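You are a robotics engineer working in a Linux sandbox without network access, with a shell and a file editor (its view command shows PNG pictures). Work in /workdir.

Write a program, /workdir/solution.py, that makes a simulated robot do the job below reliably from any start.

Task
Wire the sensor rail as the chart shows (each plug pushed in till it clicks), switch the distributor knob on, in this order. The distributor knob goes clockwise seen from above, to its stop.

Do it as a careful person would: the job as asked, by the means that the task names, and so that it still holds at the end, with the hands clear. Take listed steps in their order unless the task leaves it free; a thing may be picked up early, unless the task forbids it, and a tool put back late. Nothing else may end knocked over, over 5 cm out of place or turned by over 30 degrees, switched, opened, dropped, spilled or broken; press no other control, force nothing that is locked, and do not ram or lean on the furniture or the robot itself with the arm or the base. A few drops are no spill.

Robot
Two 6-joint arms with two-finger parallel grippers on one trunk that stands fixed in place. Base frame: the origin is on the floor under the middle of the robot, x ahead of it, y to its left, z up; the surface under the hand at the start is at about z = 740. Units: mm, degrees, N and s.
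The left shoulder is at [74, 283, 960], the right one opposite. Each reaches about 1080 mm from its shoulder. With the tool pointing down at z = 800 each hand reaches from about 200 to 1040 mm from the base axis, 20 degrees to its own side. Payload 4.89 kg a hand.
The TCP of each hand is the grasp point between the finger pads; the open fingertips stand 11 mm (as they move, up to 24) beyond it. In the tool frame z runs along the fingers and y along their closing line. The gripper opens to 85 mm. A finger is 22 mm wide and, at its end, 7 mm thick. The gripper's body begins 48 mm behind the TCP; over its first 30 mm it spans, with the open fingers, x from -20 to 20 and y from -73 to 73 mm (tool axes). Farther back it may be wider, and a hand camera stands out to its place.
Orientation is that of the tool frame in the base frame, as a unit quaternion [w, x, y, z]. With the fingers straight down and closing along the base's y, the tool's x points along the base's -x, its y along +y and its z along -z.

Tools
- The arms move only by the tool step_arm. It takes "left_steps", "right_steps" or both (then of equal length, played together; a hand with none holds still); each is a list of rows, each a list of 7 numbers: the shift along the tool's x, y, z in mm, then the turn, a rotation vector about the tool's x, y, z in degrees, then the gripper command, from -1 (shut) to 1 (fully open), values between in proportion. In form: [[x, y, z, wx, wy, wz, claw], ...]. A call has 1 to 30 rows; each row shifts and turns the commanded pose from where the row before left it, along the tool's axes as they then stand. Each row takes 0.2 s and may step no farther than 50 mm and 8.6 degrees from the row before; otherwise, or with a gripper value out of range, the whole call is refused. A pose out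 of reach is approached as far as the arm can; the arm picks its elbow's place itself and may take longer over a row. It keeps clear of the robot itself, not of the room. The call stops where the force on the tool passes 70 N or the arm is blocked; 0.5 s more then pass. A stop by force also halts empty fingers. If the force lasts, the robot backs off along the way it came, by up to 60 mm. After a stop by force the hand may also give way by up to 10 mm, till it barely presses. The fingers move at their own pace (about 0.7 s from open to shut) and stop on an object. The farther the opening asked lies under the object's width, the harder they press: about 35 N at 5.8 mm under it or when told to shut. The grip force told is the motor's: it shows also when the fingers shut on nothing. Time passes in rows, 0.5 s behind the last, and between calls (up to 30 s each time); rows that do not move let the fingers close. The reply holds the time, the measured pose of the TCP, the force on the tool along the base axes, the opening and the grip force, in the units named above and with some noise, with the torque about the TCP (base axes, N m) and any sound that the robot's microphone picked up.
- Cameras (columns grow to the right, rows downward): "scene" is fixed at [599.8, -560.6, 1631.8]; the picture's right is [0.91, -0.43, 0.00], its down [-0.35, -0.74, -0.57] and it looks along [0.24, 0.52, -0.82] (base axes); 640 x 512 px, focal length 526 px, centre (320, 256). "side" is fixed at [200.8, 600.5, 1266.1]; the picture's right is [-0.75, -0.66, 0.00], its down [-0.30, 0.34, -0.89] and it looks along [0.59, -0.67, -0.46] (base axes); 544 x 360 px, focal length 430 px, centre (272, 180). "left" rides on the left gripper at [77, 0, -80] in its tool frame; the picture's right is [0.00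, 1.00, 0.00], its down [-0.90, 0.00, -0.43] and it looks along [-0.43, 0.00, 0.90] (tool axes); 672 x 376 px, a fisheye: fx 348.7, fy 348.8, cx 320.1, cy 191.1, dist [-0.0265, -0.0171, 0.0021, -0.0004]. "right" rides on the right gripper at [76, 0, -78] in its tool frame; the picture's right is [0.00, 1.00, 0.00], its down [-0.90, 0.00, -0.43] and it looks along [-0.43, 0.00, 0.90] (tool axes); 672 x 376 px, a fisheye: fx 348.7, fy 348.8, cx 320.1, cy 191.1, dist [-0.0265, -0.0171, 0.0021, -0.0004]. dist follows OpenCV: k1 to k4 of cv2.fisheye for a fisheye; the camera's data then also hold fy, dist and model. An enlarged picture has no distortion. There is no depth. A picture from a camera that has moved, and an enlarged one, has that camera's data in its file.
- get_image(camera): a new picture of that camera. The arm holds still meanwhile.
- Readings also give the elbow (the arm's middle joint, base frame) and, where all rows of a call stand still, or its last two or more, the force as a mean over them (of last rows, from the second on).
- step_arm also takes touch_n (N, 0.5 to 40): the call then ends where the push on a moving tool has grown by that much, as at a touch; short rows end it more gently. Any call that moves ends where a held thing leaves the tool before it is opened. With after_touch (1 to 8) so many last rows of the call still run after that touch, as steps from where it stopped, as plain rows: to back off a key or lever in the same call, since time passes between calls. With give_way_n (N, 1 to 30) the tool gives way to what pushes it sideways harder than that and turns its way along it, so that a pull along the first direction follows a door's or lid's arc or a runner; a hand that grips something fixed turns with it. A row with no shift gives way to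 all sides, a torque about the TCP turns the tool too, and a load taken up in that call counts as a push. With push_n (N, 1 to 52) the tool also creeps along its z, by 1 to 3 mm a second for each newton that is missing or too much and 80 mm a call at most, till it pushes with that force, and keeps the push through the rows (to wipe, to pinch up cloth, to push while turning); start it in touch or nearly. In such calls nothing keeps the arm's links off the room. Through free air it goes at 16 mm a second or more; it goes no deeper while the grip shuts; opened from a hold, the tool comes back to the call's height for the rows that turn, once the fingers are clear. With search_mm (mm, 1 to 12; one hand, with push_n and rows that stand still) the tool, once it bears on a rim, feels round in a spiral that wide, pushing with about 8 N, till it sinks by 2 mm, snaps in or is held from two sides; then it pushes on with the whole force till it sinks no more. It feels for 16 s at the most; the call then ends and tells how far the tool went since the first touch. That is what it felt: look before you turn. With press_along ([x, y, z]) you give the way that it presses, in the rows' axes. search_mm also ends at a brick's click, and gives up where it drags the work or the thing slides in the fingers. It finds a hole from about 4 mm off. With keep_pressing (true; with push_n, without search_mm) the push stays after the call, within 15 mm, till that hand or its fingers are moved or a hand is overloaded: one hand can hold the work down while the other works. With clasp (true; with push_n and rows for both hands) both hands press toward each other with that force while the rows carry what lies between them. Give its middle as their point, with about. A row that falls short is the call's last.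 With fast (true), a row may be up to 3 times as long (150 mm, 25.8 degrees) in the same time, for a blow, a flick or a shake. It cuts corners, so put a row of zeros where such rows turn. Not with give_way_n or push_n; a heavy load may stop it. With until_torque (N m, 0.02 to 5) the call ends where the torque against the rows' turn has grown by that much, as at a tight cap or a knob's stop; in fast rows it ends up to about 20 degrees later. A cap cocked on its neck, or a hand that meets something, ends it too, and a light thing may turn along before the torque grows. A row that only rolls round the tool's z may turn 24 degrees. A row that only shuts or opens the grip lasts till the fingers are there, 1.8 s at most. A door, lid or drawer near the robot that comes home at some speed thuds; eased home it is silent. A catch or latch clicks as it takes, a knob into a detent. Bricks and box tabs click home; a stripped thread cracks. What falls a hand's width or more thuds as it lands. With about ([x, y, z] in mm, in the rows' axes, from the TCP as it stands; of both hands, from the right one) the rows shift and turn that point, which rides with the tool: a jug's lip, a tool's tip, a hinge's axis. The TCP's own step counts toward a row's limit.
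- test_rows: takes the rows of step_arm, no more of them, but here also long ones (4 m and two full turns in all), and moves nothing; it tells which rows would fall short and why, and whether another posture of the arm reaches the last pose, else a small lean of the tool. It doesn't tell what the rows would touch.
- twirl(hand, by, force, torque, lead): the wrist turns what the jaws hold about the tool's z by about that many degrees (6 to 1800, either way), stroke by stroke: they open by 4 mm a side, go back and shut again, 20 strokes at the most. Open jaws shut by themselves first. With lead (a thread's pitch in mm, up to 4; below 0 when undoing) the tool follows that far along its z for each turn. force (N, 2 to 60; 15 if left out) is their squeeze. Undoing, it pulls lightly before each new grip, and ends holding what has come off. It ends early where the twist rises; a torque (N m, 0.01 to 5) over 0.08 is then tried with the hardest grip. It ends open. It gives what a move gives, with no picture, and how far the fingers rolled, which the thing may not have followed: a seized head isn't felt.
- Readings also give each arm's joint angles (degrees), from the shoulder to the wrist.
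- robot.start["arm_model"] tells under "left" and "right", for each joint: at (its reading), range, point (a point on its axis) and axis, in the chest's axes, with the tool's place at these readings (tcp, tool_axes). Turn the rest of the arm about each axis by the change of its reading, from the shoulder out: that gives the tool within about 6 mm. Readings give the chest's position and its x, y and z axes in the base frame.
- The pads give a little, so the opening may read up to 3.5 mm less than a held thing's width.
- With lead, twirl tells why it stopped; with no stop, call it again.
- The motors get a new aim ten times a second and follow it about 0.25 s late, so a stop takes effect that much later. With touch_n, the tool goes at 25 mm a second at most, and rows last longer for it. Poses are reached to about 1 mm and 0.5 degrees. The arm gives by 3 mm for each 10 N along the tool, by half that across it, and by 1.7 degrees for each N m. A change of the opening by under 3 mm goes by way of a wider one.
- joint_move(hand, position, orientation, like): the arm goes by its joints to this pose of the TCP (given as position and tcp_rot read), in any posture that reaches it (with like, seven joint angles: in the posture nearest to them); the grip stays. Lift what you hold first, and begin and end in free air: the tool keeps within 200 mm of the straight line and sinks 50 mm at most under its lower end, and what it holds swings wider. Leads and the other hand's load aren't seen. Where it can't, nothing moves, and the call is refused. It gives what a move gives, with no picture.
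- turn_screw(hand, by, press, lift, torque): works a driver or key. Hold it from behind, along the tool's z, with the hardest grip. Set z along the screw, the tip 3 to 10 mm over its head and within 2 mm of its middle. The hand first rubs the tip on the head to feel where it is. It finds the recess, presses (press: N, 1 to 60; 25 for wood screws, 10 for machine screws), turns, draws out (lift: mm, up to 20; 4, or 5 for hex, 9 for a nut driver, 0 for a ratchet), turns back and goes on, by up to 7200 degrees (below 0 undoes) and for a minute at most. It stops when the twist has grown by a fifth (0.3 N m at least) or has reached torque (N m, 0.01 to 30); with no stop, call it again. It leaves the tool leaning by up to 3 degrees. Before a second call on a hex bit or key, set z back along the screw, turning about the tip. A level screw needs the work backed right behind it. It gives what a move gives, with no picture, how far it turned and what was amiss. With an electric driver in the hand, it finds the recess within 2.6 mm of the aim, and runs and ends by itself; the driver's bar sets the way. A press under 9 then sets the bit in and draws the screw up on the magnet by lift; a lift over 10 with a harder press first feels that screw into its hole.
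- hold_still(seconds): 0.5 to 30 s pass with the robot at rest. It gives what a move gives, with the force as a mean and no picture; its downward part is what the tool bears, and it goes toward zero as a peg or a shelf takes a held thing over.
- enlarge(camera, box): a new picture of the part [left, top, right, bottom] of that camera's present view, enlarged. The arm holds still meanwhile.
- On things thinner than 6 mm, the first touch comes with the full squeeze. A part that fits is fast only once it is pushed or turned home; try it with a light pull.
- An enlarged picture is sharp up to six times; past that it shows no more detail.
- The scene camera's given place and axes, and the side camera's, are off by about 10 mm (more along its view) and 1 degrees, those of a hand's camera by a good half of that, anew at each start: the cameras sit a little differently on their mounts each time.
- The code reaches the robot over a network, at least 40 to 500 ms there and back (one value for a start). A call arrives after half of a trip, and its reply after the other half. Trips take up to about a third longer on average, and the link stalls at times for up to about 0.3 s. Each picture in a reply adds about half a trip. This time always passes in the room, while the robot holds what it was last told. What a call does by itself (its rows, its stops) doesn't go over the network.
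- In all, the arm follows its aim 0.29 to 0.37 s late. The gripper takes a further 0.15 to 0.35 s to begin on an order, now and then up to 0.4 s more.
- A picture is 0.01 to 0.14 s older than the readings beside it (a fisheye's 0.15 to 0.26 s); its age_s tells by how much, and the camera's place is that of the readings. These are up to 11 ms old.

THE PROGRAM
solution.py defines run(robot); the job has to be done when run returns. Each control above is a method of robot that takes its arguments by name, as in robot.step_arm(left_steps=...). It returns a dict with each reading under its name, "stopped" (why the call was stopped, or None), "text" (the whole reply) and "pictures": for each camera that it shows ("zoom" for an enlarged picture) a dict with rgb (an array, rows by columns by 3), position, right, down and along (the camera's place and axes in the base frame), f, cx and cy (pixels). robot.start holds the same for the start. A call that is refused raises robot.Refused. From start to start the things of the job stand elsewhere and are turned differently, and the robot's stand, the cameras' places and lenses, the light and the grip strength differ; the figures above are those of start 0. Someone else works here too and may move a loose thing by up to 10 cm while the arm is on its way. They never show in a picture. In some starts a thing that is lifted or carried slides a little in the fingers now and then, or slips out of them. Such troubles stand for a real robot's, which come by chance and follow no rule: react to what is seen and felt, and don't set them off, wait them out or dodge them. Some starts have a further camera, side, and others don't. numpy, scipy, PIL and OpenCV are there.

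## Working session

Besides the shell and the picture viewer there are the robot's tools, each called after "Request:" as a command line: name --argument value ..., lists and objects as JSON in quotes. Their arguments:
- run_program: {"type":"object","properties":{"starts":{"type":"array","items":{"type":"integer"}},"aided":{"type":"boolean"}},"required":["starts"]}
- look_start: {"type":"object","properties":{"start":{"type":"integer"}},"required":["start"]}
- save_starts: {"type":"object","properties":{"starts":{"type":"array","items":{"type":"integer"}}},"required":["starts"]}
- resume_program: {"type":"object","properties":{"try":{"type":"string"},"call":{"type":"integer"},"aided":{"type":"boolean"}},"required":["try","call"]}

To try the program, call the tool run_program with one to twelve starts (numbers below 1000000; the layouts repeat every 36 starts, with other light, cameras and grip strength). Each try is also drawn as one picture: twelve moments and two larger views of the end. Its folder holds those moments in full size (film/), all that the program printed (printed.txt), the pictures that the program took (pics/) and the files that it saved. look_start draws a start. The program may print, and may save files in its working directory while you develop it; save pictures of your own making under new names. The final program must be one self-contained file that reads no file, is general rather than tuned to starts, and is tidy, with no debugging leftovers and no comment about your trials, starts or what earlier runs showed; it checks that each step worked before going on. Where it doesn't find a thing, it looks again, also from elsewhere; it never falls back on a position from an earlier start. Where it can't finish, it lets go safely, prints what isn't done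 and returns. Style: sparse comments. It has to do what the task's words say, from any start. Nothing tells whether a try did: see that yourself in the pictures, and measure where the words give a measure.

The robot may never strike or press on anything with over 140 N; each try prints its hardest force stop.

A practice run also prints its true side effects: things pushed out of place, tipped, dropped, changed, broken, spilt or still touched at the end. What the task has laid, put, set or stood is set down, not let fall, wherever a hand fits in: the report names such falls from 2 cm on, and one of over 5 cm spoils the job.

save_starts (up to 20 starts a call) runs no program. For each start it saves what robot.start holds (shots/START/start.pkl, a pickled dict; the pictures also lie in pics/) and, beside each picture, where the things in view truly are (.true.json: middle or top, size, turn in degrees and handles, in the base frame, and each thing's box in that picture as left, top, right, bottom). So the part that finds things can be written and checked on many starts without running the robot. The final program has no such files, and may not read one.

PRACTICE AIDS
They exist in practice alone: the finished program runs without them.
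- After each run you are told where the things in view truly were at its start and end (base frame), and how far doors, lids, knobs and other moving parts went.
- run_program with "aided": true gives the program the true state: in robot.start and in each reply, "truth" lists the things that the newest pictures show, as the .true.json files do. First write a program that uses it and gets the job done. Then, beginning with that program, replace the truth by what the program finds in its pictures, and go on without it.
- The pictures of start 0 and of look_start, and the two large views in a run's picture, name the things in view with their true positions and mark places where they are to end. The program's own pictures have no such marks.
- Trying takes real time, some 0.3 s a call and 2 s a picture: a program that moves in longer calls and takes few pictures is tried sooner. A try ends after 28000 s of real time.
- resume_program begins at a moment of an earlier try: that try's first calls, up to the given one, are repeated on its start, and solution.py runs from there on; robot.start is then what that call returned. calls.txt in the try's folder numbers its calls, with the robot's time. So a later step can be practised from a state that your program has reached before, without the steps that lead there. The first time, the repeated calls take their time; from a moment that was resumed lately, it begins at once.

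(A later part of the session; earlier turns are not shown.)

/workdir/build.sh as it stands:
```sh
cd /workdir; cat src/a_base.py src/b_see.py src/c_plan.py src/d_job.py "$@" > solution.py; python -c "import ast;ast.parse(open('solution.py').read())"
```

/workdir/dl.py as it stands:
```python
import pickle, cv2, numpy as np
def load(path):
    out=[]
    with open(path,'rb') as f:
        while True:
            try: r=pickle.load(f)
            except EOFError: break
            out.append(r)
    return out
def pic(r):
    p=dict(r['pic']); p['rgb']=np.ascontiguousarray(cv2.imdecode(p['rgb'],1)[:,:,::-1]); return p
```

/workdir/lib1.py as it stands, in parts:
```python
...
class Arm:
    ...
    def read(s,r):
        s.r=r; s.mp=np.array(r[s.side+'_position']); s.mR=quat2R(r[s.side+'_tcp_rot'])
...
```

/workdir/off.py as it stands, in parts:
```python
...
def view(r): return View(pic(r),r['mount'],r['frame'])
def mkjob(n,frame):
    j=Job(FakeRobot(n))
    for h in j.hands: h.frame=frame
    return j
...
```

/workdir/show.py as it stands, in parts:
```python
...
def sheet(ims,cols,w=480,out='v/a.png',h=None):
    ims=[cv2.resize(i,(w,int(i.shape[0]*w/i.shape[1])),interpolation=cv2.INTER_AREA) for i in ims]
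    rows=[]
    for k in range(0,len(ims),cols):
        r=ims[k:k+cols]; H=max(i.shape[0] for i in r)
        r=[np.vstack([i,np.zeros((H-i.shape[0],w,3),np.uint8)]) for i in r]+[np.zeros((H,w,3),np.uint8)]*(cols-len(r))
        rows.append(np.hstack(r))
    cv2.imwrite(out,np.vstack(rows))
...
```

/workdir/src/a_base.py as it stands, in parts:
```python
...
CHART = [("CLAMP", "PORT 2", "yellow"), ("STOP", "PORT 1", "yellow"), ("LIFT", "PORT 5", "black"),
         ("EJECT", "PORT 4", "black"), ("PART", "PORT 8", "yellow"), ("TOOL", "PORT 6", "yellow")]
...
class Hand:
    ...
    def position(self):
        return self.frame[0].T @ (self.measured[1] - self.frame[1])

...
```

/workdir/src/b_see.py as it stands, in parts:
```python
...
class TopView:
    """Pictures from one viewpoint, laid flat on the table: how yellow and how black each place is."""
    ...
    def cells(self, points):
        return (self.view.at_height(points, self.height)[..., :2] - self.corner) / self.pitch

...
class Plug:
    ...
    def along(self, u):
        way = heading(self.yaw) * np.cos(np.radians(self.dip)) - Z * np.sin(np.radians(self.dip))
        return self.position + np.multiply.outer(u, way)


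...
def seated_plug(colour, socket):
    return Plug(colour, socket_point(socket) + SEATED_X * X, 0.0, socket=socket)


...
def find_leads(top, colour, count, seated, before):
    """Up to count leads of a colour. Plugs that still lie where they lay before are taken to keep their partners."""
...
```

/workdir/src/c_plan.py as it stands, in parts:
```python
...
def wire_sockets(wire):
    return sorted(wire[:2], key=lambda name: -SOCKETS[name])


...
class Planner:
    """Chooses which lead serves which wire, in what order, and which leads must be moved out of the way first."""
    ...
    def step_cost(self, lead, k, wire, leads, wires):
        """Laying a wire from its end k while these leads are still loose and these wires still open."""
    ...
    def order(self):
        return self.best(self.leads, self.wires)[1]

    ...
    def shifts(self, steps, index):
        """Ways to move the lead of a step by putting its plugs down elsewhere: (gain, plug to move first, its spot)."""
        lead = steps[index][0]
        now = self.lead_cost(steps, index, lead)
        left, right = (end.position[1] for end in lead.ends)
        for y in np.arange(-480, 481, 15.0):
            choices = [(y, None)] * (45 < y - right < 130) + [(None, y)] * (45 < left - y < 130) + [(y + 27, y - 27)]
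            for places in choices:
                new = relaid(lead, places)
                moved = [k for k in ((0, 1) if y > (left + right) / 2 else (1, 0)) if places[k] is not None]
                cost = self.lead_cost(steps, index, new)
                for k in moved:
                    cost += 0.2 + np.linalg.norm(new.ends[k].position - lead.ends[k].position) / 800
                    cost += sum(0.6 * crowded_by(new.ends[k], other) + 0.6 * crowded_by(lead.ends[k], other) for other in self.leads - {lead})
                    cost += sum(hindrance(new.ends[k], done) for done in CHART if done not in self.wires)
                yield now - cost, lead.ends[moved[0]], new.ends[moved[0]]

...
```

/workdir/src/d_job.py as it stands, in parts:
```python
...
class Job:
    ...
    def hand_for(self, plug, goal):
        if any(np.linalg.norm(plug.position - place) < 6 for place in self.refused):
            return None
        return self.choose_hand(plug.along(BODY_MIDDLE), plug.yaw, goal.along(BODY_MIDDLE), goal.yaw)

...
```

```bash
cd /workdir && cat src/d_job.py; cat src/dev.py; cat off.py t4.py
```

```text
@dataclass
class Hold:
    """A plug in the fingers, or hanging from them by its cable: its tip and its direction in the tool's frame."""
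    tip: np.ndarray
    way: np.ndarray
    least_opening: float

    def pose(self, tip, yaw=0.0):
        """The tool's pose that holds the plug level, with its tip at a point."""
        axes = tool_axes(yaw, np.degrees(np.arctan2(self.way[2], -self.way[0])))
        return tip - axes @ self.tip, axes


class Job:
    def __init__(self, robot):
        self.robot = robot
        self.hands = [Hand(robot, "left"), Hand(robot, "right")]
        self.hand = self.hands[1]
        self.seated = {}
        self.leads = []
        self.loops = []
        self.refused = []
        self.shifts_left = 14
        self.switched = False

    def use(self, hand):
        for other in self.hands:
            if other is not hand:
                other.park()
        self.hand = hand
        return hand

    def prepare(self):
        frame = find_rail(self.use(self.hands[1]))
        for hand in self.hands[::-1]:
            hand.frame = frame
            calibrate(self.use(hand))
            frame = hand.frame

    @property
    def open_wires(self):
        return [wire for wire in CHART if not all(name in self.seated for name in wire[:2])]

    def hands_near(self, point):
        """Both hands, the handier one for this place first."""
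        side = (self.hand.frame[0] @ point + self.hand.frame[1])[1]
        return sorted(self.hands, key=lambda hand: -hand.sign * side - 200 * (hand is self.hand))

    def view_from(self, eye):
        hand = self.use(self.hands_near(eye)[0])
        poses = (hand.camera_pose(eye - lower * Z, tool_axes(0, -2)) for lower in range(0, 300, 20))
        pose = next(p for p in poses if hand.spare_reach(*p) > 10)
        hand.go(hand.rise(150) + [pose], opening=18, step=48, settle=1)
        bands = [np.array(band) + eye[1] for band in ((-620, -410, -200), (200, 410, 620), (-210, 0, 210))]
        views = [hand.look(lattice(np.zeros(3), X, Y, [-400, 40], band)) for band in bands if abs(band[1]) < 600]
        return TopView(views, (-420, 110), (-620, 620))

    def survey(self):
        """Check the seated plugs and find the leads that still have a loose plug, from as many viewpoints as it takes."""
        found = []
        for n, eye in enumerate(((-280, 0, 560), (-200, 330, 520), (-200, -330, 520), (-340, 0, 480))):
            top = self.view_from(np.array(eye, float))
            if n == 0:
                for name in [name for name, plug in self.seated.items() if not still_seated(top, plug)]:
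                    print(f"The plug in {name} has come out.")
                    del self.seated[name]
            for plug in self.seated.values():
                top.hide(plug)
            wires = self.open_wires
            if n == 0:
                self.loops = []
                for wire in set(CHART) - set(wires):
                    a, b = (self.seated[name] for name in wire[:2])
                    self.loops.append(Lead((a, b), trace(top, a, [b]).get(b, (0, loop_points(wire)))[1]))
            for colour in sorted({wire[2] for wire in wires}):
                mine = [wire for wire in wires if wire[2] == colour]
                seated = [self.seated[name] for wire in mine for name in wire[:2] if name in self.seated]
                if sum(lead.colour == colour for lead in found) < len(mine):
                    leads = find_leads(top, colour, len(mine), seated, self.leads)
                    found += [lead for lead in leads if not any(known.has(p) for known in found for p in lead.ends)]
            if len(found) >= len(wires):
                break
        self.leads = found

    def lead_of(self, plug):
        return next(lead for lead in self.leads if plug in lead.ends)

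    def has_room(self, pose, opening=OPENING):
        """Whether the gripper keeps off the rail and the seated plugs."""
        gaps = [gripper_gap(pose, plug_points(plug), opening) - PLUG_R for plug in self.seated.values()]
        return min(gaps + [gripper_gap(pose, rail_points(), opening) if pose[0][0] > -90 else 99]) > 3

    def choose_hand(self, point, yaw, goal, goal_yaw=0.0, pitches=(15, 20, 25, 10)):
        """A hand and a pitch with which the fingers can grasp at one point and go to another, or None."""
        for pitch in pitches:
            start, end = grasp_pose(point, yaw, pitch), grasp_pose(goal, goal_yaw, pitch)
            if abs(yaw) < 135 and self.has_room(start):
                for hand in self.hands_near((point + goal) / 2):
                    if min(hand.spare_reach(p + rise * Z, axes) for p, axes in (start, end) for rise in (0, 90)) > 12:
                        return hand, pitch
        return None

    def hand_for(self, plug, goal):
        if any(np.linalg.norm(plug.position - place) < 6 for place in self.refused):
            return None
        return self.choose_hand(plug.along(BODY_MIDDLE), plug.yaw, goal.along(BODY_MIDDLE), goal.yaw)

    def crowded(self, pose, plug, opening=OPENING):
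        """How much all but this plug and its own half of the cable is in the way of a grasp."""
        own = self.lead_of(plug)
        others = [lead for lead in self.leads + self.loops if lead is not own]
        plugs = [end for lead in others + [own] for end in lead.ends if end is not plug]
        return crowding(pose, plugs, [lead.path for lead in others] + [own.path_from(plug)[55:]], opening)

    def hover(self, hand, point, yaw, pitch, aside=0.0):
        """A close picture of a point along the line on which the fingers would approach it, or from beside that."""
        eye = point - 215 * tool_axes(yaw, pitch)[:, 2] + aside * heading(np.array(yaw + 90))
        poses = (hand.camera_pose(eye, tool_axes(yaw, lean)) for lean in range(int(pitch) - 8, int(pitch) + 8, 2))
        pose = next((p for p in poses if hand.spare_reach(*p) > 8), None)
        if pose is None:
            raise Trouble("the place is out of the camera's reach")
        self.use(hand).go(hand.rise(135) + [pose], opening=OPENING, step=48, settle=2)
        return close_view(hand.look(lattice(point, X, Y, [-48, 48], [-48, 48])), point)

    def check_clear(self, top, plug, point, yaw, inner, outer):
        """Shadows can pass for a black cable, so black counts only where one is known to be near."""
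        own = self.lead_of(plug)
        paths = [own.path_from(plug)[55:] if lead is own else lead.path for lead in self.leads + self.loops if lead.colour == "black"]
        near = any(distance_to(point[:2], path[:, :2]) < 40 for path in paths)
        if clutter_beside(top, ["yellow"] + ["black"] * near, point, yaw, inner, outer) > 18:
            raise Trouble("a cable lies in the fingers' way")

    def close_on(self, hand, point, yaw, pitch, opening, widths):
        """Come down along the fingers, and shut them on a thing whose width is to be within widths."""
        position, axes = grasp_pose(point, yaw, pitch)
        back = -axes[:, 2]
        hand.go([(position + 100 * back, axes), (position + 62 * back, axes)], opening=opening)
        hand.trim(lambda: position + 62 * back - hand.position, 1.2, 2)
        stopped = hand.shift(-56 * back, step=5, touch_n=10)
        if not stopped:
            hand.shift(position - (3 if point[2] < PLUG_R + 2 else 0) * back - hand.position, step=1, touch_n=4)
        if hand.position[2] > position[2] + 3.2:
            raise Trouble("the fingers met something on their way down")
        hand.grip(0)
        if not widths[0] < hand.opening < widths[1]:
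            raise Trouble(f"the fingers closed to {hand.opening:.1f} mm")

    def take_plug(self, hand, guess, pitch):
        point = guess.along(BODY_MIDDLE)
        top = self.hover(hand, point, guess.yaw, pitch)
        seen = find_again(top, guess)
        if seen is None:
            raise Trouble("the plug is not where it was")
        self.check_clear(top, guess, seen.along(BODY_MIDDLE), seen.yaw, 9.5, OPENING / 2 + 8)
        toward = np.sign((hand.frame[0].T @ (hand.shoulder - hand.frame[1]) - point) @ heading(np.array(guess.yaw + 90)))
        plug = fit_plug([top, self.hover(hand, point, guess.yaw, pitch, 85 * toward)], seen)
        print("  fit", plug.position.round(1), round(plug.yaw), round(plug.dip), round(plug.score, 2))
        self.close_on(hand, plug.along(BODY_MIDDLE), plug.yaw, np.clip(pitch - plug.dip, 5, 30), OPENING, (11.5, 15.2))
        tip, way = hand.axes.T @ (plug.along(TIP) - hand.position), hand.axes.T @ plug.axes[:, 0]
        return Hold(tip * [1, 0, 1], unit(way * [1, 0, 1]), 11.0)

    def take_cable(self, hand, plug, point, yaw, length):
        """Grip the cable at a point this far behind the plug's tail."""
        top = self.hover(hand, point, yaw, 4)
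        seen = find_cable(top, plug.colour, point, yaw)
        if seen is None:
            raise Trouble("the cable is not where it was")
        self.check_clear(top, plug, *seen, 4.5, 16)
        self.close_on(hand, *seen, 4, 16, (2, 6))
        way = hand.axes.T @ heading(np.array(seen[1]))
        tip = hand.axes.T @ (seen[0] * [1, 1, 0] + PLUG_R * Z - hand.position) + (length + TIP - TAIL) * way
        return Hold(tip * [1, 0, 1], unit(way * [1, 0, 1]), 2.0)

    def carry(self, hand, hold, tip, yaw=0.0, height=80.0):
        """Over everything else to a place above the tip's goal, slowly enough to feel a cable going taut."""
        above, axes = hold.pose(tip * [1, 1, 0] + height * Z, yaw)
        lifted = hand.target + hand.axes[:, 2] * min(above[2] - hand.target[2], height) / hand.axes[2, 2]
        stopped = hand.follow([(lifted, None), (above, axes)], step=20, touch_n=7)
        if hand.opening < hold.least_opening:
            raise Trouble("the lead slipped out of the fingers")
        if stopped or np.linalg.norm(hand.position - above) > 8:
            raise Trouble("the lead caught on something")

    def push_in(self, hand, hold, socket):
        """Returns whether the plug clicked in."""
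        mouth = socket_point(socket)
        self.carry(hand, hold, mouth - 14 * X)
        if hand.follow([hold.pose(mouth - 14 * X)], step=5, touch_n=8) or hand.opening < hold.least_opening:
            return False
        self.inspect(hand, hold)
        hand.trim(lambda: (mouth - hand.point(hold.tip)) * [0, 1, 1], 0.7)
        hand.heard = ""
        hand.shift(8 * X, step=4, touch_n=8) or hand.shift(24 * X, step=1, touch_n=17)
        print("  insert", socket, (hand.point(hold.tip) - mouth).round(1), hand.heard)
        if "snap" not in hand.heard and hand.opening > hold.least_opening:
            hand.follow([], settle=3, push_n=20, search_mm=6, press_along=list(hand.axes.T @ X))
            hand.aim = hand.measured
            print("  search", socket, (hand.point(hold.tip) - mouth).round(1), hand.heard, hand.reply["stopped"])
        if "snap" in hand.heard:
            return True
        hand.shift((mouth - 16 * X - hand.point(hold.tip)) * X, step=4)
        return False

    def inspect(self, hand, hold):
        hand.look([hand.point(hold.tip + u * hold.way + v * Y) for u in (-62, 8) for v in (-20, 20)])

    def let_go(self, hand):
        """Open just enough, as a neighbouring plug may be close, and draw back along the fingers."""
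        hand.move(hand.position, opening=max(18.0, hand.opening if hand.claw > -1 else 0))
        hand.follow([(hand.target - 70 * hand.axes[:, 2], None)], step=15)

    def put_down(self, hand, hold, spot):
        self.carry(hand, hold, spot.along(TIP), spot.yaw)
        if not hand.follow([hold.pose(spot.along(TIP) + 8 * Z, spot.yaw)], step=5, touch_n=7):
            hand.shift(-10 * Z, step=1, touch_n=4)
        self.let_go(hand)

    def note_move(self, plug, to):
        self.leads = [replace(lead, ends=tuple(to if end is plug else end for end in lead.ends)) for lead in self.leads]

    def free_spots(self, plug):
        """Places for a plug, each with what speaks against it."""
        lead = self.lead_of(plug)
        k = lead.ends.index(plug)
        other = lead.ends[1 - k]
        if other.socket:
            spots = [swung(plug.colour, other.socket, float(yaw)) for yaw in range(-110, 111, 5) if abs(yaw) > 20]
            side = np.sign(SOCKETS[partner_of(other.socket)] - SOCKETS[other.socket])
            costs = [1.0 * (spot.yaw * side < 0) for spot in spots]
        else:
            places = itertools.product((-100, -140, -180), other.position[1] + (1 - 2 * k) * np.arange(45, 200, 15))
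            spots = [Plug(plug.colour, np.array([x, y, PLUG_R]), 0.0) for x, y in places]
            costs = [0.0] * len(spots)
        for spot, cost in zip(spots, costs):
            cost += np.linalg.norm(spot.position - plug.position) / 600 + 2 * self.crowded(usual_grasp(spot), plug)
            yield spot, cost + sum(hindrance(spot, wire) for wire in CHART if wire not in self.open_wires)

    def drag(self, plug, spots):
        """Bring a plug that cannot be grasped to one of the spots by its cable."""
        path = self.lead_of(plug).path_from(plug)
        options = []
        for i in range(7, 46, 2):
            point, yaw = path[i] * [1, 1, 0] + CABLE_R * Z, float(yaw_of(path[i - 3] - path[i + 3]))
            crowd = self.crowded(grasp_pose(point, yaw, 4), plug, 16)
            if crowd < 0.9 and all(np.linalg.norm(point - place) > 14 for place in self.refused):
                for spot, cost in spots:
                    goal = spot.along(TAIL - 4 * i)
                    cost += 2 * crowd + i / 40 + crowding(grasp_pose(goal, spot.yaw, 4), [], [lead.path for lead in self.loops], 16)
                    options.append((cost + max(0, -290 - goal[0]) / 40, 4 * i, point, yaw, spot, goal))
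        for _, length, point, yaw, spot, goal in sorted(options, key=lambda option: option[0]):
            choice = self.choose_hand(point, yaw, goal, spot.yaw, [4])
            if choice:
                break
        else:
            self.refused = []
            raise Trouble("neither the plug nor its cable can be grasped")
        print("  drag at", length, "to", spot.position.round(), round(spot.yaw))
        hand = choice[0]
        self.refused.append(point)
        hold = self.take_cable(hand, plug, point, yaw, length)
        self.refused = []
        hand.shift(-hand.axes @ hold.way * np.clip(plug.along(TIP)[0] + 60, 10, 70) + 8 * Z, step=10, touch_n=5)
        self.put_down(hand, hold, spot)
        self.note_move(plug, spot)

    def bring(self, plug, goal):
        """Bring a plug to its goal, which is a socket or a spot on the table, or else to where it can be grasped."""
        print("bring", plug.colour, plug.position.round(), round(plug.yaw), "->", goal.socket or goal.position.round())
        choice = self.hand_for(plug, goal) if self.crowded(usual_grasp(plug), plug) < 1.0 else None
        if choice is None:
            spots = list(self.free_spots(plug)) if goal.socket else [(goal, 0.0)]
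            near = [(cost, spot) for spot, cost in spots if goal.socket and self.hand_for(spot, goal) and self.hand_for(plug, spot)]
            if near and self.crowded(usual_grasp(plug), plug) < 1.0:
                return self.bring(plug, min(near, key=lambda option: option[0])[1])
            return self.drag(plug, spots)
        hand, pitch = choice
        self.refused.append(plug.position)
        hold = self.take_plug(hand, plug, pitch)
        self.refused = []
        if goal.socket and self.push_in(hand, hold, goal.socket):
            self.seated[goal.socket] = goal
            self.let_go(hand)
        else:
            if goal.socket:
                print(f"The plug did not click into {goal.socket}; it is put down to be taken afresh.")
                spots = [(cost, spot) for spot, cost in self.free_spots(plug) if hand.spare_reach(*hold.pose(spot.along(TIP), spot.yaw)) > 10]
                goal = min(spots, key=lambda option: option[0], default=(0, plug))[1]
            self.put_down(hand, hold, goal)
        self.note_move(plug, goal)

    def recover(self):
        """After a step that went wrong: set down what is held, and get clear."""
        hand = self.hand
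        if hand.claw == -1 and hand.opening > 2 and hand.position[2] > 35:
            if hand.position[0] > -75:
                hand.shift((-75 - hand.position[0]) * X, step=10, touch_n=6)
            hand.shift((24 - hand.position[2]) * Z, step=4, touch_n=5)
        self.let_go(hand)

    def next_step(self):
        for lead in self.leads:
            if len(lead.loose) == 1:
                socket = next(end.socket for end in lead.ends if end.socket)
                return lead.loose[0], seated_plug(lead.colour, partner_of(socket))
        wires = [wire for wire in self.open_wires if not any(name in self.seated for name in wire[:2])]
        planner = Planner(self.leads, wires, lambda plug, socket: self.hand_for(plug, seated_plug(plug.colour, socket)) is not None)
        steps = planner.order()
        if not steps:
            raise Trouble("no lead for the open wires was found")
        print("plan", round(planner.best(planner.leads, planner.wires)[0], 2), [(w[0], int(l.ends[k].position[1]), k) for l, k, w in steps])
        move = planner.clearing_move(steps) if self.shifts_left > 0 else None
        if move:
            self.shifts_left -= 1
            return move
        lead, k, wire = steps[0]
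        return lead.ends[k], seated_plug(lead.colour, wire_sockets(wire)[k])

    def wire_up(self):
        troubles = 0
        for _ in range(60):
            try:
                self.survey()
                if not self.open_wires:
                    return
                self.bring(*self.next_step())
                troubles = 0
            except Trouble as trouble:
                print(f"Trying again: {trouble}.")
                self.recover()
                troubles += 1
                if troubles > 5:
                    break
        raise Trouble("the wiring could not be finished")

    def lamp_light(self, hand):
        """How bright the distributor's lamp is, against the housing around it."""
        pose = next(p for p in (hand.facing(LAMP, 230, tool_axes(0, pitch)) for pitch in range(5, 50, 5)) if hand.spare_reach(*p) > 10)
        hand.go(hand.rise(170) + [pose], opening=60, settle=2)
        view = hand.look(lattice(LAMP, X, Y, [-40, 40], [-30, 90]))
        image, _ = view.warp(lattice(LAMP, X, Y, np.arange(-10, 10.1, 0.5), np.arange(-10, 10.1, 0.5)))
        return np.median(image[16:25, 16:25, 1]) / np.median(image[..., 1])

    def switch_on(self):
        def pose(hand, lean, yaw, lift):
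            outward = yaw_of(KNOB - hand.frame[0].T @ (hand.shoulder - hand.frame[1]))
            axes = turn("ZYZ", outward, -lean, yaw - outward) @ tool_axes()
            return KNOB + (3 + lean / 6) * Z - (FINGERTIP + lift) * axes[:, 2], axes

        hand, lean = next((hand, lean) for lean in range(0, 40, 3) for hand in self.hands_near(KNOB)
                          if hand.spare_reach(*pose(hand, lean, 0, 0)) > 15)
        self.use(hand)
        for _ in range(3):
            light = self.lamp_light(hand)
            hand.go([pose(hand, lean, 45, 60), pose(hand, lean, 45, 25)], opening=34)
            hand.trim(lambda: pose(hand, lean, 45, 25)[0] - hand.position, 1.0)
            hand.follow([pose(hand, lean, 45, 0)], step=3, touch_n=6)
            hand.grip(10)
            hand.heard = ""
            hand.follow([pose(hand, lean, yaw, 0) for yaw in range(42, -73, -3)], until_torque=0.4)
            end = float(yaw_of(-hand.axes[:, 0]))
            print("knob", lean, end, hand.heard, hand.opening, hand.reply["stopped"])
            hand.move(hand.position, hand.axes, opening=30)
            hand.follow([(hand.target - 60 * hand.axes[:, 2], None)], step=15)
            after = self.lamp_light(hand)
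            print("lamp", light, after)
            if after > 0.9:
                self.switched = True
                return
        raise Trouble("the lamp did not come on")


def partner_of(socket):
    wire = next(wire for wire in CHART if socket in wire)
    return wire[1 - wire.index(socket)]


def run(robot):
    job = Job(robot)
    try:
        job.prepare()
        job.wire_up()
        job.switch_on()
    except (Trouble, robot.Refused) as trouble:
        job.recover()
        missing = [f"the lead from {a} to {b}" for a, b, _ in job.open_wires] + ["switching the distributor on"]
        print(f"Giving up: {trouble}. Not done: {', '.join(missing)}.")
    for hand in job.hands:
        hand.park()


import pickle, time as _time
LOG = []
def _jpg(p):
    q = dict(p); q['rgb'] = cv2.imencode('.jpg', p['rgb'][:, :, ::-1], [cv2.IMWRITE_JPEG_QUALITY, 96, cv2.IMWRITE_JPEG_SAMPLING_FACTOR, cv2.IMWRITE_JPEG_SAMPLING_FACTOR_444])[1]; return q
_look = Hand.look
def _dev_look(self, at=None):
    import sys
    v = _look(self, at)
    f = sys._getframe(1)
    while f.f_code.co_name.startswith('<'): f = f.f_back
    rec = dict(tag=f.f_code.co_name, side=self.side, pic=_jpg(v.picture), mount=self.mount.copy(), frame=self.frame, pos=self.position, axes=self.axes,
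               opening=self.opening, clock=self.reply['clock'], truth=_TRUTH.get('t'))
    with open('log.pkl', 'ab') as fh: pickle.dump(rec, fh)
    return v
Hand.look = _dev_look
_TRUTH = {}
class _Spy:
    def __init__(s, r): s._r = r; s.start = r.start; s.Refused = r.Refused; s.n = 0
    def __getattr__(s, k):
        f = getattr(s._r, k)
        def g(**kw):
            r = f(**kw); s.n += 1
            if 'truth' in r and r['pictures']: _TRUTH['t'] = r['truth']
            if k == 'step_arm':
                import sys
                side = 'left' if 'left_steps' in kw else 'right'
                fr = sys._getframe(1); names = []
                while fr and len(names) < 3:
                    if fr.f_code.co_name not in ('follow', 'move', 'shift', 'go', 'g'): names.append(fr.f_code.co_name)
                    fr = fr.f_back
                extra = [l[:110] for l in r['text'].split('\n') if not l.startswith(('left', 'right', 'chest', 'clock'))]
                with open('trace.txt', 'a') as fh: print(s.n, r['clock'], side[0], '<'.join(names[:2]), r[side + '_position'], 'F', r[side + '_ft_force'], 'o', r[side + '_opening'], r[side + '_gripper_force'], *extra, file=fh)
            return r
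        return g
_run = run
def run(robot):
    _run(_Spy(robot))

_survey = Job.survey
_vf = Job.view_from
_N = [0]
def _dev_vf(self, eye):
    self._top = _vf(self, eye); self._views = getattr(self, '_views', 0) + 1
    if self._views == 1: self._top0 = self._top
    return self._top
def _dev_survey(self):
    self._views = 0; before = self.leads
    _survey(self)
    top = self._top0
    im = np.ascontiguousarray((top.image * 170).clip(0, 255).astype(np.uint8)[..., ::-1])
    cv2.imwrite('raw%02d.jpg' % _N[0], im[::-1, ::-1])
    for l in self.leads + self.loops:
        cv2.polylines(im, [top.cells(l.path)[:, ::-1].round().astype(np.int32)], False, (255, 0, 0), 1)
        for p, c in zip(l.ends, ((0, 0, 255), (0, 160, 0))):
            a, b = top.cells(p.along(np.array([-18., 27])))[:, ::-1].round().astype(int)
            cv2.arrowedLine(im, tuple(map(int, a)), tuple(map(int, b)), c, 1)
    cv2.imwrite('top%02d.jpg' % _N[0], im[::-1, ::-1])
    with open('state.pkl', 'ab') as fh:
        pickle.dump(dict(n=_N[0], clock=self.hand.reply['clock'], seated=list(self.seated), views=self._views,
            leads=[dict(doubt=l.doubt, path=l.path, ends=[vars(p) for p in l.ends]) for l in self.leads + self.loops]), fh)
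    print('S%d t=%.0f views %d leads %d/%d doubt' % (_N[0], self.hand.reply['clock'], self._views, len(self.leads), len(self.open_wires)), [int(l.doubt) for l in self.leads])
    _N[0] += 1
Job.view_from = _dev_vf; Job.survey = _dev_survey
from dl import *; from show import *
import time
exec(''.join(open(f'/workdir/src/{n}.py').read() for n in ('a_base','b_see','c_plan','d_job')))
class FakeRobot:
    def __init__(s,n): s.start=pickle.load(open(f'/workdir/shots/{n%36}/start.pkl','rb'))
def view(r): return View(pic(r),r['mount'],r['frame'])
def mkjob(n,frame):
    j=Job(FakeRobot(n))
    for h in j.hands: h.frame=frame
    return j
def states(d):
    out=[]
    for s in load(d+'/state.pkl'):
        L=[Lead(tuple(seated_plug(e['colour'],e['socket']) if e['socket'] else Plug(**e) for e in l['ends']),l['path'],l['doubt']) for l in s['leads']]
        s['loops']=[l for l in L if not l.loose]; s['leads']=[l for l in L if l.loose]; out.append(s)
    return out
def setstate(j,s):
    j.leads,j.loops=s['leads'],s['loops']
    j.seated={n:seated_plug(next(w[2] for w in CHART if n in w),n) for n in s['seated']}
from off import *
for s in (0,1,18,26):
    L=load(f'runs/008_start{s}/log.pkl')
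    top=TopView([view(r) for r in (L[-5],L[-3],L[-4])],(-420,90),(-600,600))
    j=mkjob(s,L[-1]['frame'])
    j.leads=find_leads(top,'yellow',4,[],[])+find_leads(top,'black',2,[],[])
    t=time.time(); a,b=j.next_step(); print(a.position.round(),b.socket or b.position.round(),round(time.time()-t,1))
L=load('runs/009_start0/log.pkl'); R=[r for r in L if r['tag']=='take']
g=Plug('yellow',np.array([-122,134,7.]),0)
t=time.time(); top=close_view(view(R[0]),g.position); p=find_again(top,g); print(p,time.time()-t)
print(clutter_beside(top,['yellow'],p.along(-5.),p.yaw,9.5,19),clutter_beside(top,['black'],p.along(-5.),p.yaw,9.5,19))
V=[r for r in L if r['tag']=='view_from'][2]
print(fit_plug([top,close_view(view(V),g.position)],p),time.time()-t)
print(find_cable(top,'yellow',p.along(-50.)+[0,5,-4],p.yaw+8),p.along(-50.))
```

```bash
cd /workdir && python - <<'E'
p='src/c_plan.py'; s=open(p).read()
s=s.replace("""            choices = [(y, None)] * (45 < y - right < 130) + [(None, y)] * (45 < left - y < 130) + [(y + 27, y - 27)]
            for places in choices:
""","""            choices = {(y, None): 45 < y - right < 130, (None, y): 45 < left - y < 130, (y + 27, y - 27): True}
            for places in filter(choices.get, choices):
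""")
open(p,'w').write(s)
E
python t4.py; cat tops.py show.py dl.py
```

```text
plan 6.12 [('STOP', 191, 0), ('CLAMP', 309, 1), ('LIFT', -254, 0), ('PART', -99, 1), ('TOOL', -62, 0), ('EJECT', -5, 1)]
[-138.  192.    7.] STOP 1.9
plan 5.52 [('TOOL', -273, 1), ('PART', 0, 1), ('EJECT', 31, 1), ('CLAMP', 240, 0), ('LIFT', -346, 0)]
[ -22. -274.    7.] TOOL 1.4
plan 6.93 [('PART', -192, 1), ('CLAMP', 188, 0), ('LIFT', 22, 0), ('STOP', 259, 1), ('EJECT', -266, 0), ('TOOL', -65, 1)]
[-162. -193.    7.] PART 1.8
plan 3.67 [('PART', -221, 1), ('TOOL', -66, 1), ('EJECT', 40, 1), ('STOP', 220, 0), ('LIFT', -305, 0), ('CLAMP', 282, 1)]
[ -37. -222.    7.] PART 1.7
Plug(colour='yellow', position=array([-118.109262  ,  136.03955845,    7.        ]), yaw=np.float64(12.0), score=np.float32(0.95524544), socket=None, dip=0.0) 0.27056431770324707
0.0 3.0
Plug(colour='yellow', position=array([-122.55993963,  134.65118556,    7.        ]), yaw=np.float64(10.02560297606853), score=np.float64(0.6795921325683594), socket=None, dip=0.0) 1.1924257278442383
(array([-165.64856146,  126.88520343,    3.        ]), np.float64(11.0)) [-167.01664203  125.64397391    7.        ]
import sys,glob
from show import *
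d=sys.argv[1]; ks=[int(k) for k in sys.argv[2].split(',')] if len(sys.argv)>2 and sys.argv[2]!='all' else range(len(glob.glob(d+'/top*.jpg')))
pre=sys.argv[4] if len(sys.argv)>4 else 'top'
ims=[lab(cv2.imread(f'{d}/{pre}{k:02d}.jpg')[50:480,120:1120,::-1],k) for k in ks]
cols=int(sys.argv[3]) if len(sys.argv)>3 else 2
sheet(ims,cols,w=min(1000,1800//cols))
import pickle,sys,cv2,numpy as np
def sheet(ims,cols,w=480,out='v/a.png',h=None):
    ims=[cv2.resize(i,(w,int(i.shape[0]*w/i.shape[1])),interpolation=cv2.INTER_AREA) for i in ims]
    rows=[]
    for k in range(0,len(ims),cols):
        r=ims[k:k+cols]; H=max(i.shape[0] for i in r)
        r=[np.vstack([i,np.zeros((H-i.shape[0],w,3),np.uint8)]) for i in r]+[np.zeros((H,w,3),np.uint8)]*(cols-len(r))
        rows.append(np.hstack(r))
    cv2.imwrite(out,np.vstack(rows))
def lab(im,t):
    im=np.ascontiguousarray(im[:,:,::-1]); cv2.putText(im,str(t),(5,22),0,.7,(0,0,255),2); return im
import pickle, cv2, numpy as np
def load(path):
    out=[]
    with open(path,'rb') as f:
        while True:
            try: r=pickle.load(f)
            except EOFError: break
            out.append(r)
    return out
def pic(r):
    p=dict(r['pic']); p['rgb']=np.ascontiguousarray(cv2.imdecode(p['rgb'],1)[:,:,::-1]); return p
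```

```bash
cd /workdir && cat > t7.py <<'E'
from off import *
import sys
ims=[]
for s in (0,1,18,26):
    L=load(f'runs/008_start{s}/log.pkl')
    top=TopView([view(r) for r in (L[-5],L[-3],L[-4])],(-420,90),(-600,600))
    j=mkjob(s,L[-1]['frame'])
    j.leads=find_leads(top,'yellow',4,[],[])+find_leads(top,'black',2,[],[])
    im=np.ascontiguousarray((top.image*170).clip(0,255).astype(np.uint8))
    for l in j.leads:
        for p,c in zip(l.ends,((255,0,0),(0,160,0))):
            a,b=top.cells(p.along(np.array([-18.,27])))[:,::-1].round().astype(int)
            cv2.arrowedLine(im,tuple(map(int,a)),tuple(map(int,b)),c,1)
    ims.append(lab(im[::-1,::-1][30:480,100:1100],s))
    P=Planner(j.leads,CHART,lambda plug, socket: j.hand_for(plug, seated_plug(plug.colour, socket)) is not None)
    steps=P.order(); leads=set(j.leads); wires=set(CHART)
    for l,k,w in steps:
        print(s,w[0],k,[ (e.position[:2].round().tolist(),int(e.yaw)) for e in l.ends],round(P.step_cost(l,k,w,leads,wires),2),P.can_bring(l.ends[k],wire_sockets(w)[k])); leads.remove(l); wires.remove(w)
sheet(ims,2,w=900)
E
python t7.py
```

```text
0 STOP 0 [([-138.0, 192.0], 12), ([-120.0, 136.0], 12)] 0.19 True
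0 CLAMP 1 [([-36.0, 359.0], -36), ([-71.0, 309.0], -36)] 0.91 True
0 LIFT 0 [([-75.0, -255.0], 0), ([-69.0, -316.0], 0)] 1.36 True
0 PART 1 [([-119.0, -51.0], 36), ([-73.0, -99.0], 24)] 0.34 True
0 TOOL 0 [([-174.0, -63.0], 12), ([-162.0, -126.0], 12)] 1.52 True
0 EJECT 1 [([-133.0, 56.0], 24), ([-134.0, -5.0], -12)] 1.8 True
1 TOOL 1 [([-56.0, -222.0], 36), ([-22.0, -274.0], 36)] 0.06 True
1 PART 1 [([-76.0, 62.0], 0), ([-74.0, -0.0], 0)] 0.48 True
1 EJECT 1 [([-71.0, 93.0], 0), ([-71.0, 32.0], 0)] 0.27 True
1 CLAMP 0 [([-57.0, 241.0], 0), ([-57.0, 179.0], 0)] 0.11 True
1 LIFT 0 [([29.0, -346.0], 24), ([62.0, -391.0], 36)] 4.61 False
18 PART 1 [([-103.0, -139.0], -24), ([-162.0, -193.0], -24)] 0.21 True
18 CLAMP 0 [([-133.0, 188.0], -36), ([-171.0, 138.0], -36)] 0.21 True
18 STOP 1 [([-51.0, 319.0], 12), ([-33.0, 260.0], 12)] 2.43 True
18 LIFT 0 [([-57.0, 23.0], 12), ([-25.0, -35.0], 12)] 0.2 True
18 EJECT 0 [([-96.0, -267.0], 0), ([-88.0, -328.0], 0)] 1.34 True
18 TOOL 1 [([-130.0, -7.0], 12), ([-113.0, -66.0], 24)] 2.52 True
26 PART 1 [([-47.0, -160.0], 12), ([-37.0, -222.0], 12)] 0.07 True
26 TOOL 1 [([-130.0, -5.0], 12), ([-122.0, -67.0], 12)] 0.32 True
26 EJECT 1 [([-43.0, 102.0], -12), ([-59.0, 41.0], -12)] 0.28 True
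26 STOP 0 [([-47.0, 221.0], 24), ([-23.0, 163.0], 24)] 0.08 True
26 CLAMP 1 [([-162.0, 336.0], 24), ([-133.0, 282.0], 24)] 0.31 True
26 LIFT 0 [([-26.0, -305.0], 36), ([11.0, -346.0], 48)] 2.61 True
```

View /workdir/v/a.png

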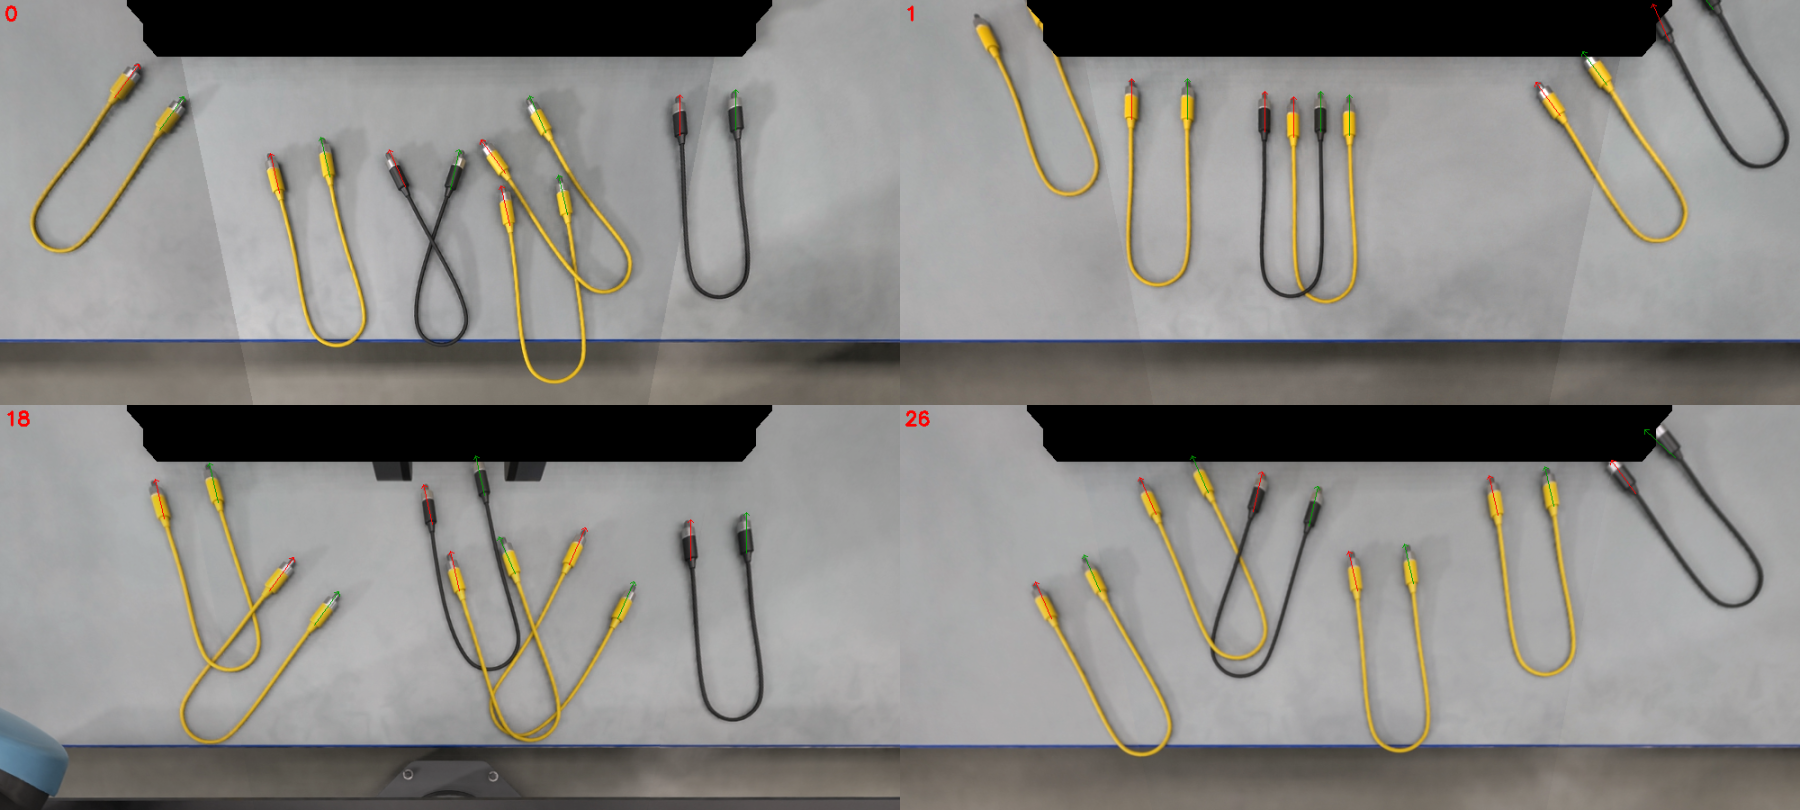

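```bash
cd /workdir && ./build.sh src/dev.py
```

```text
(no output)
```

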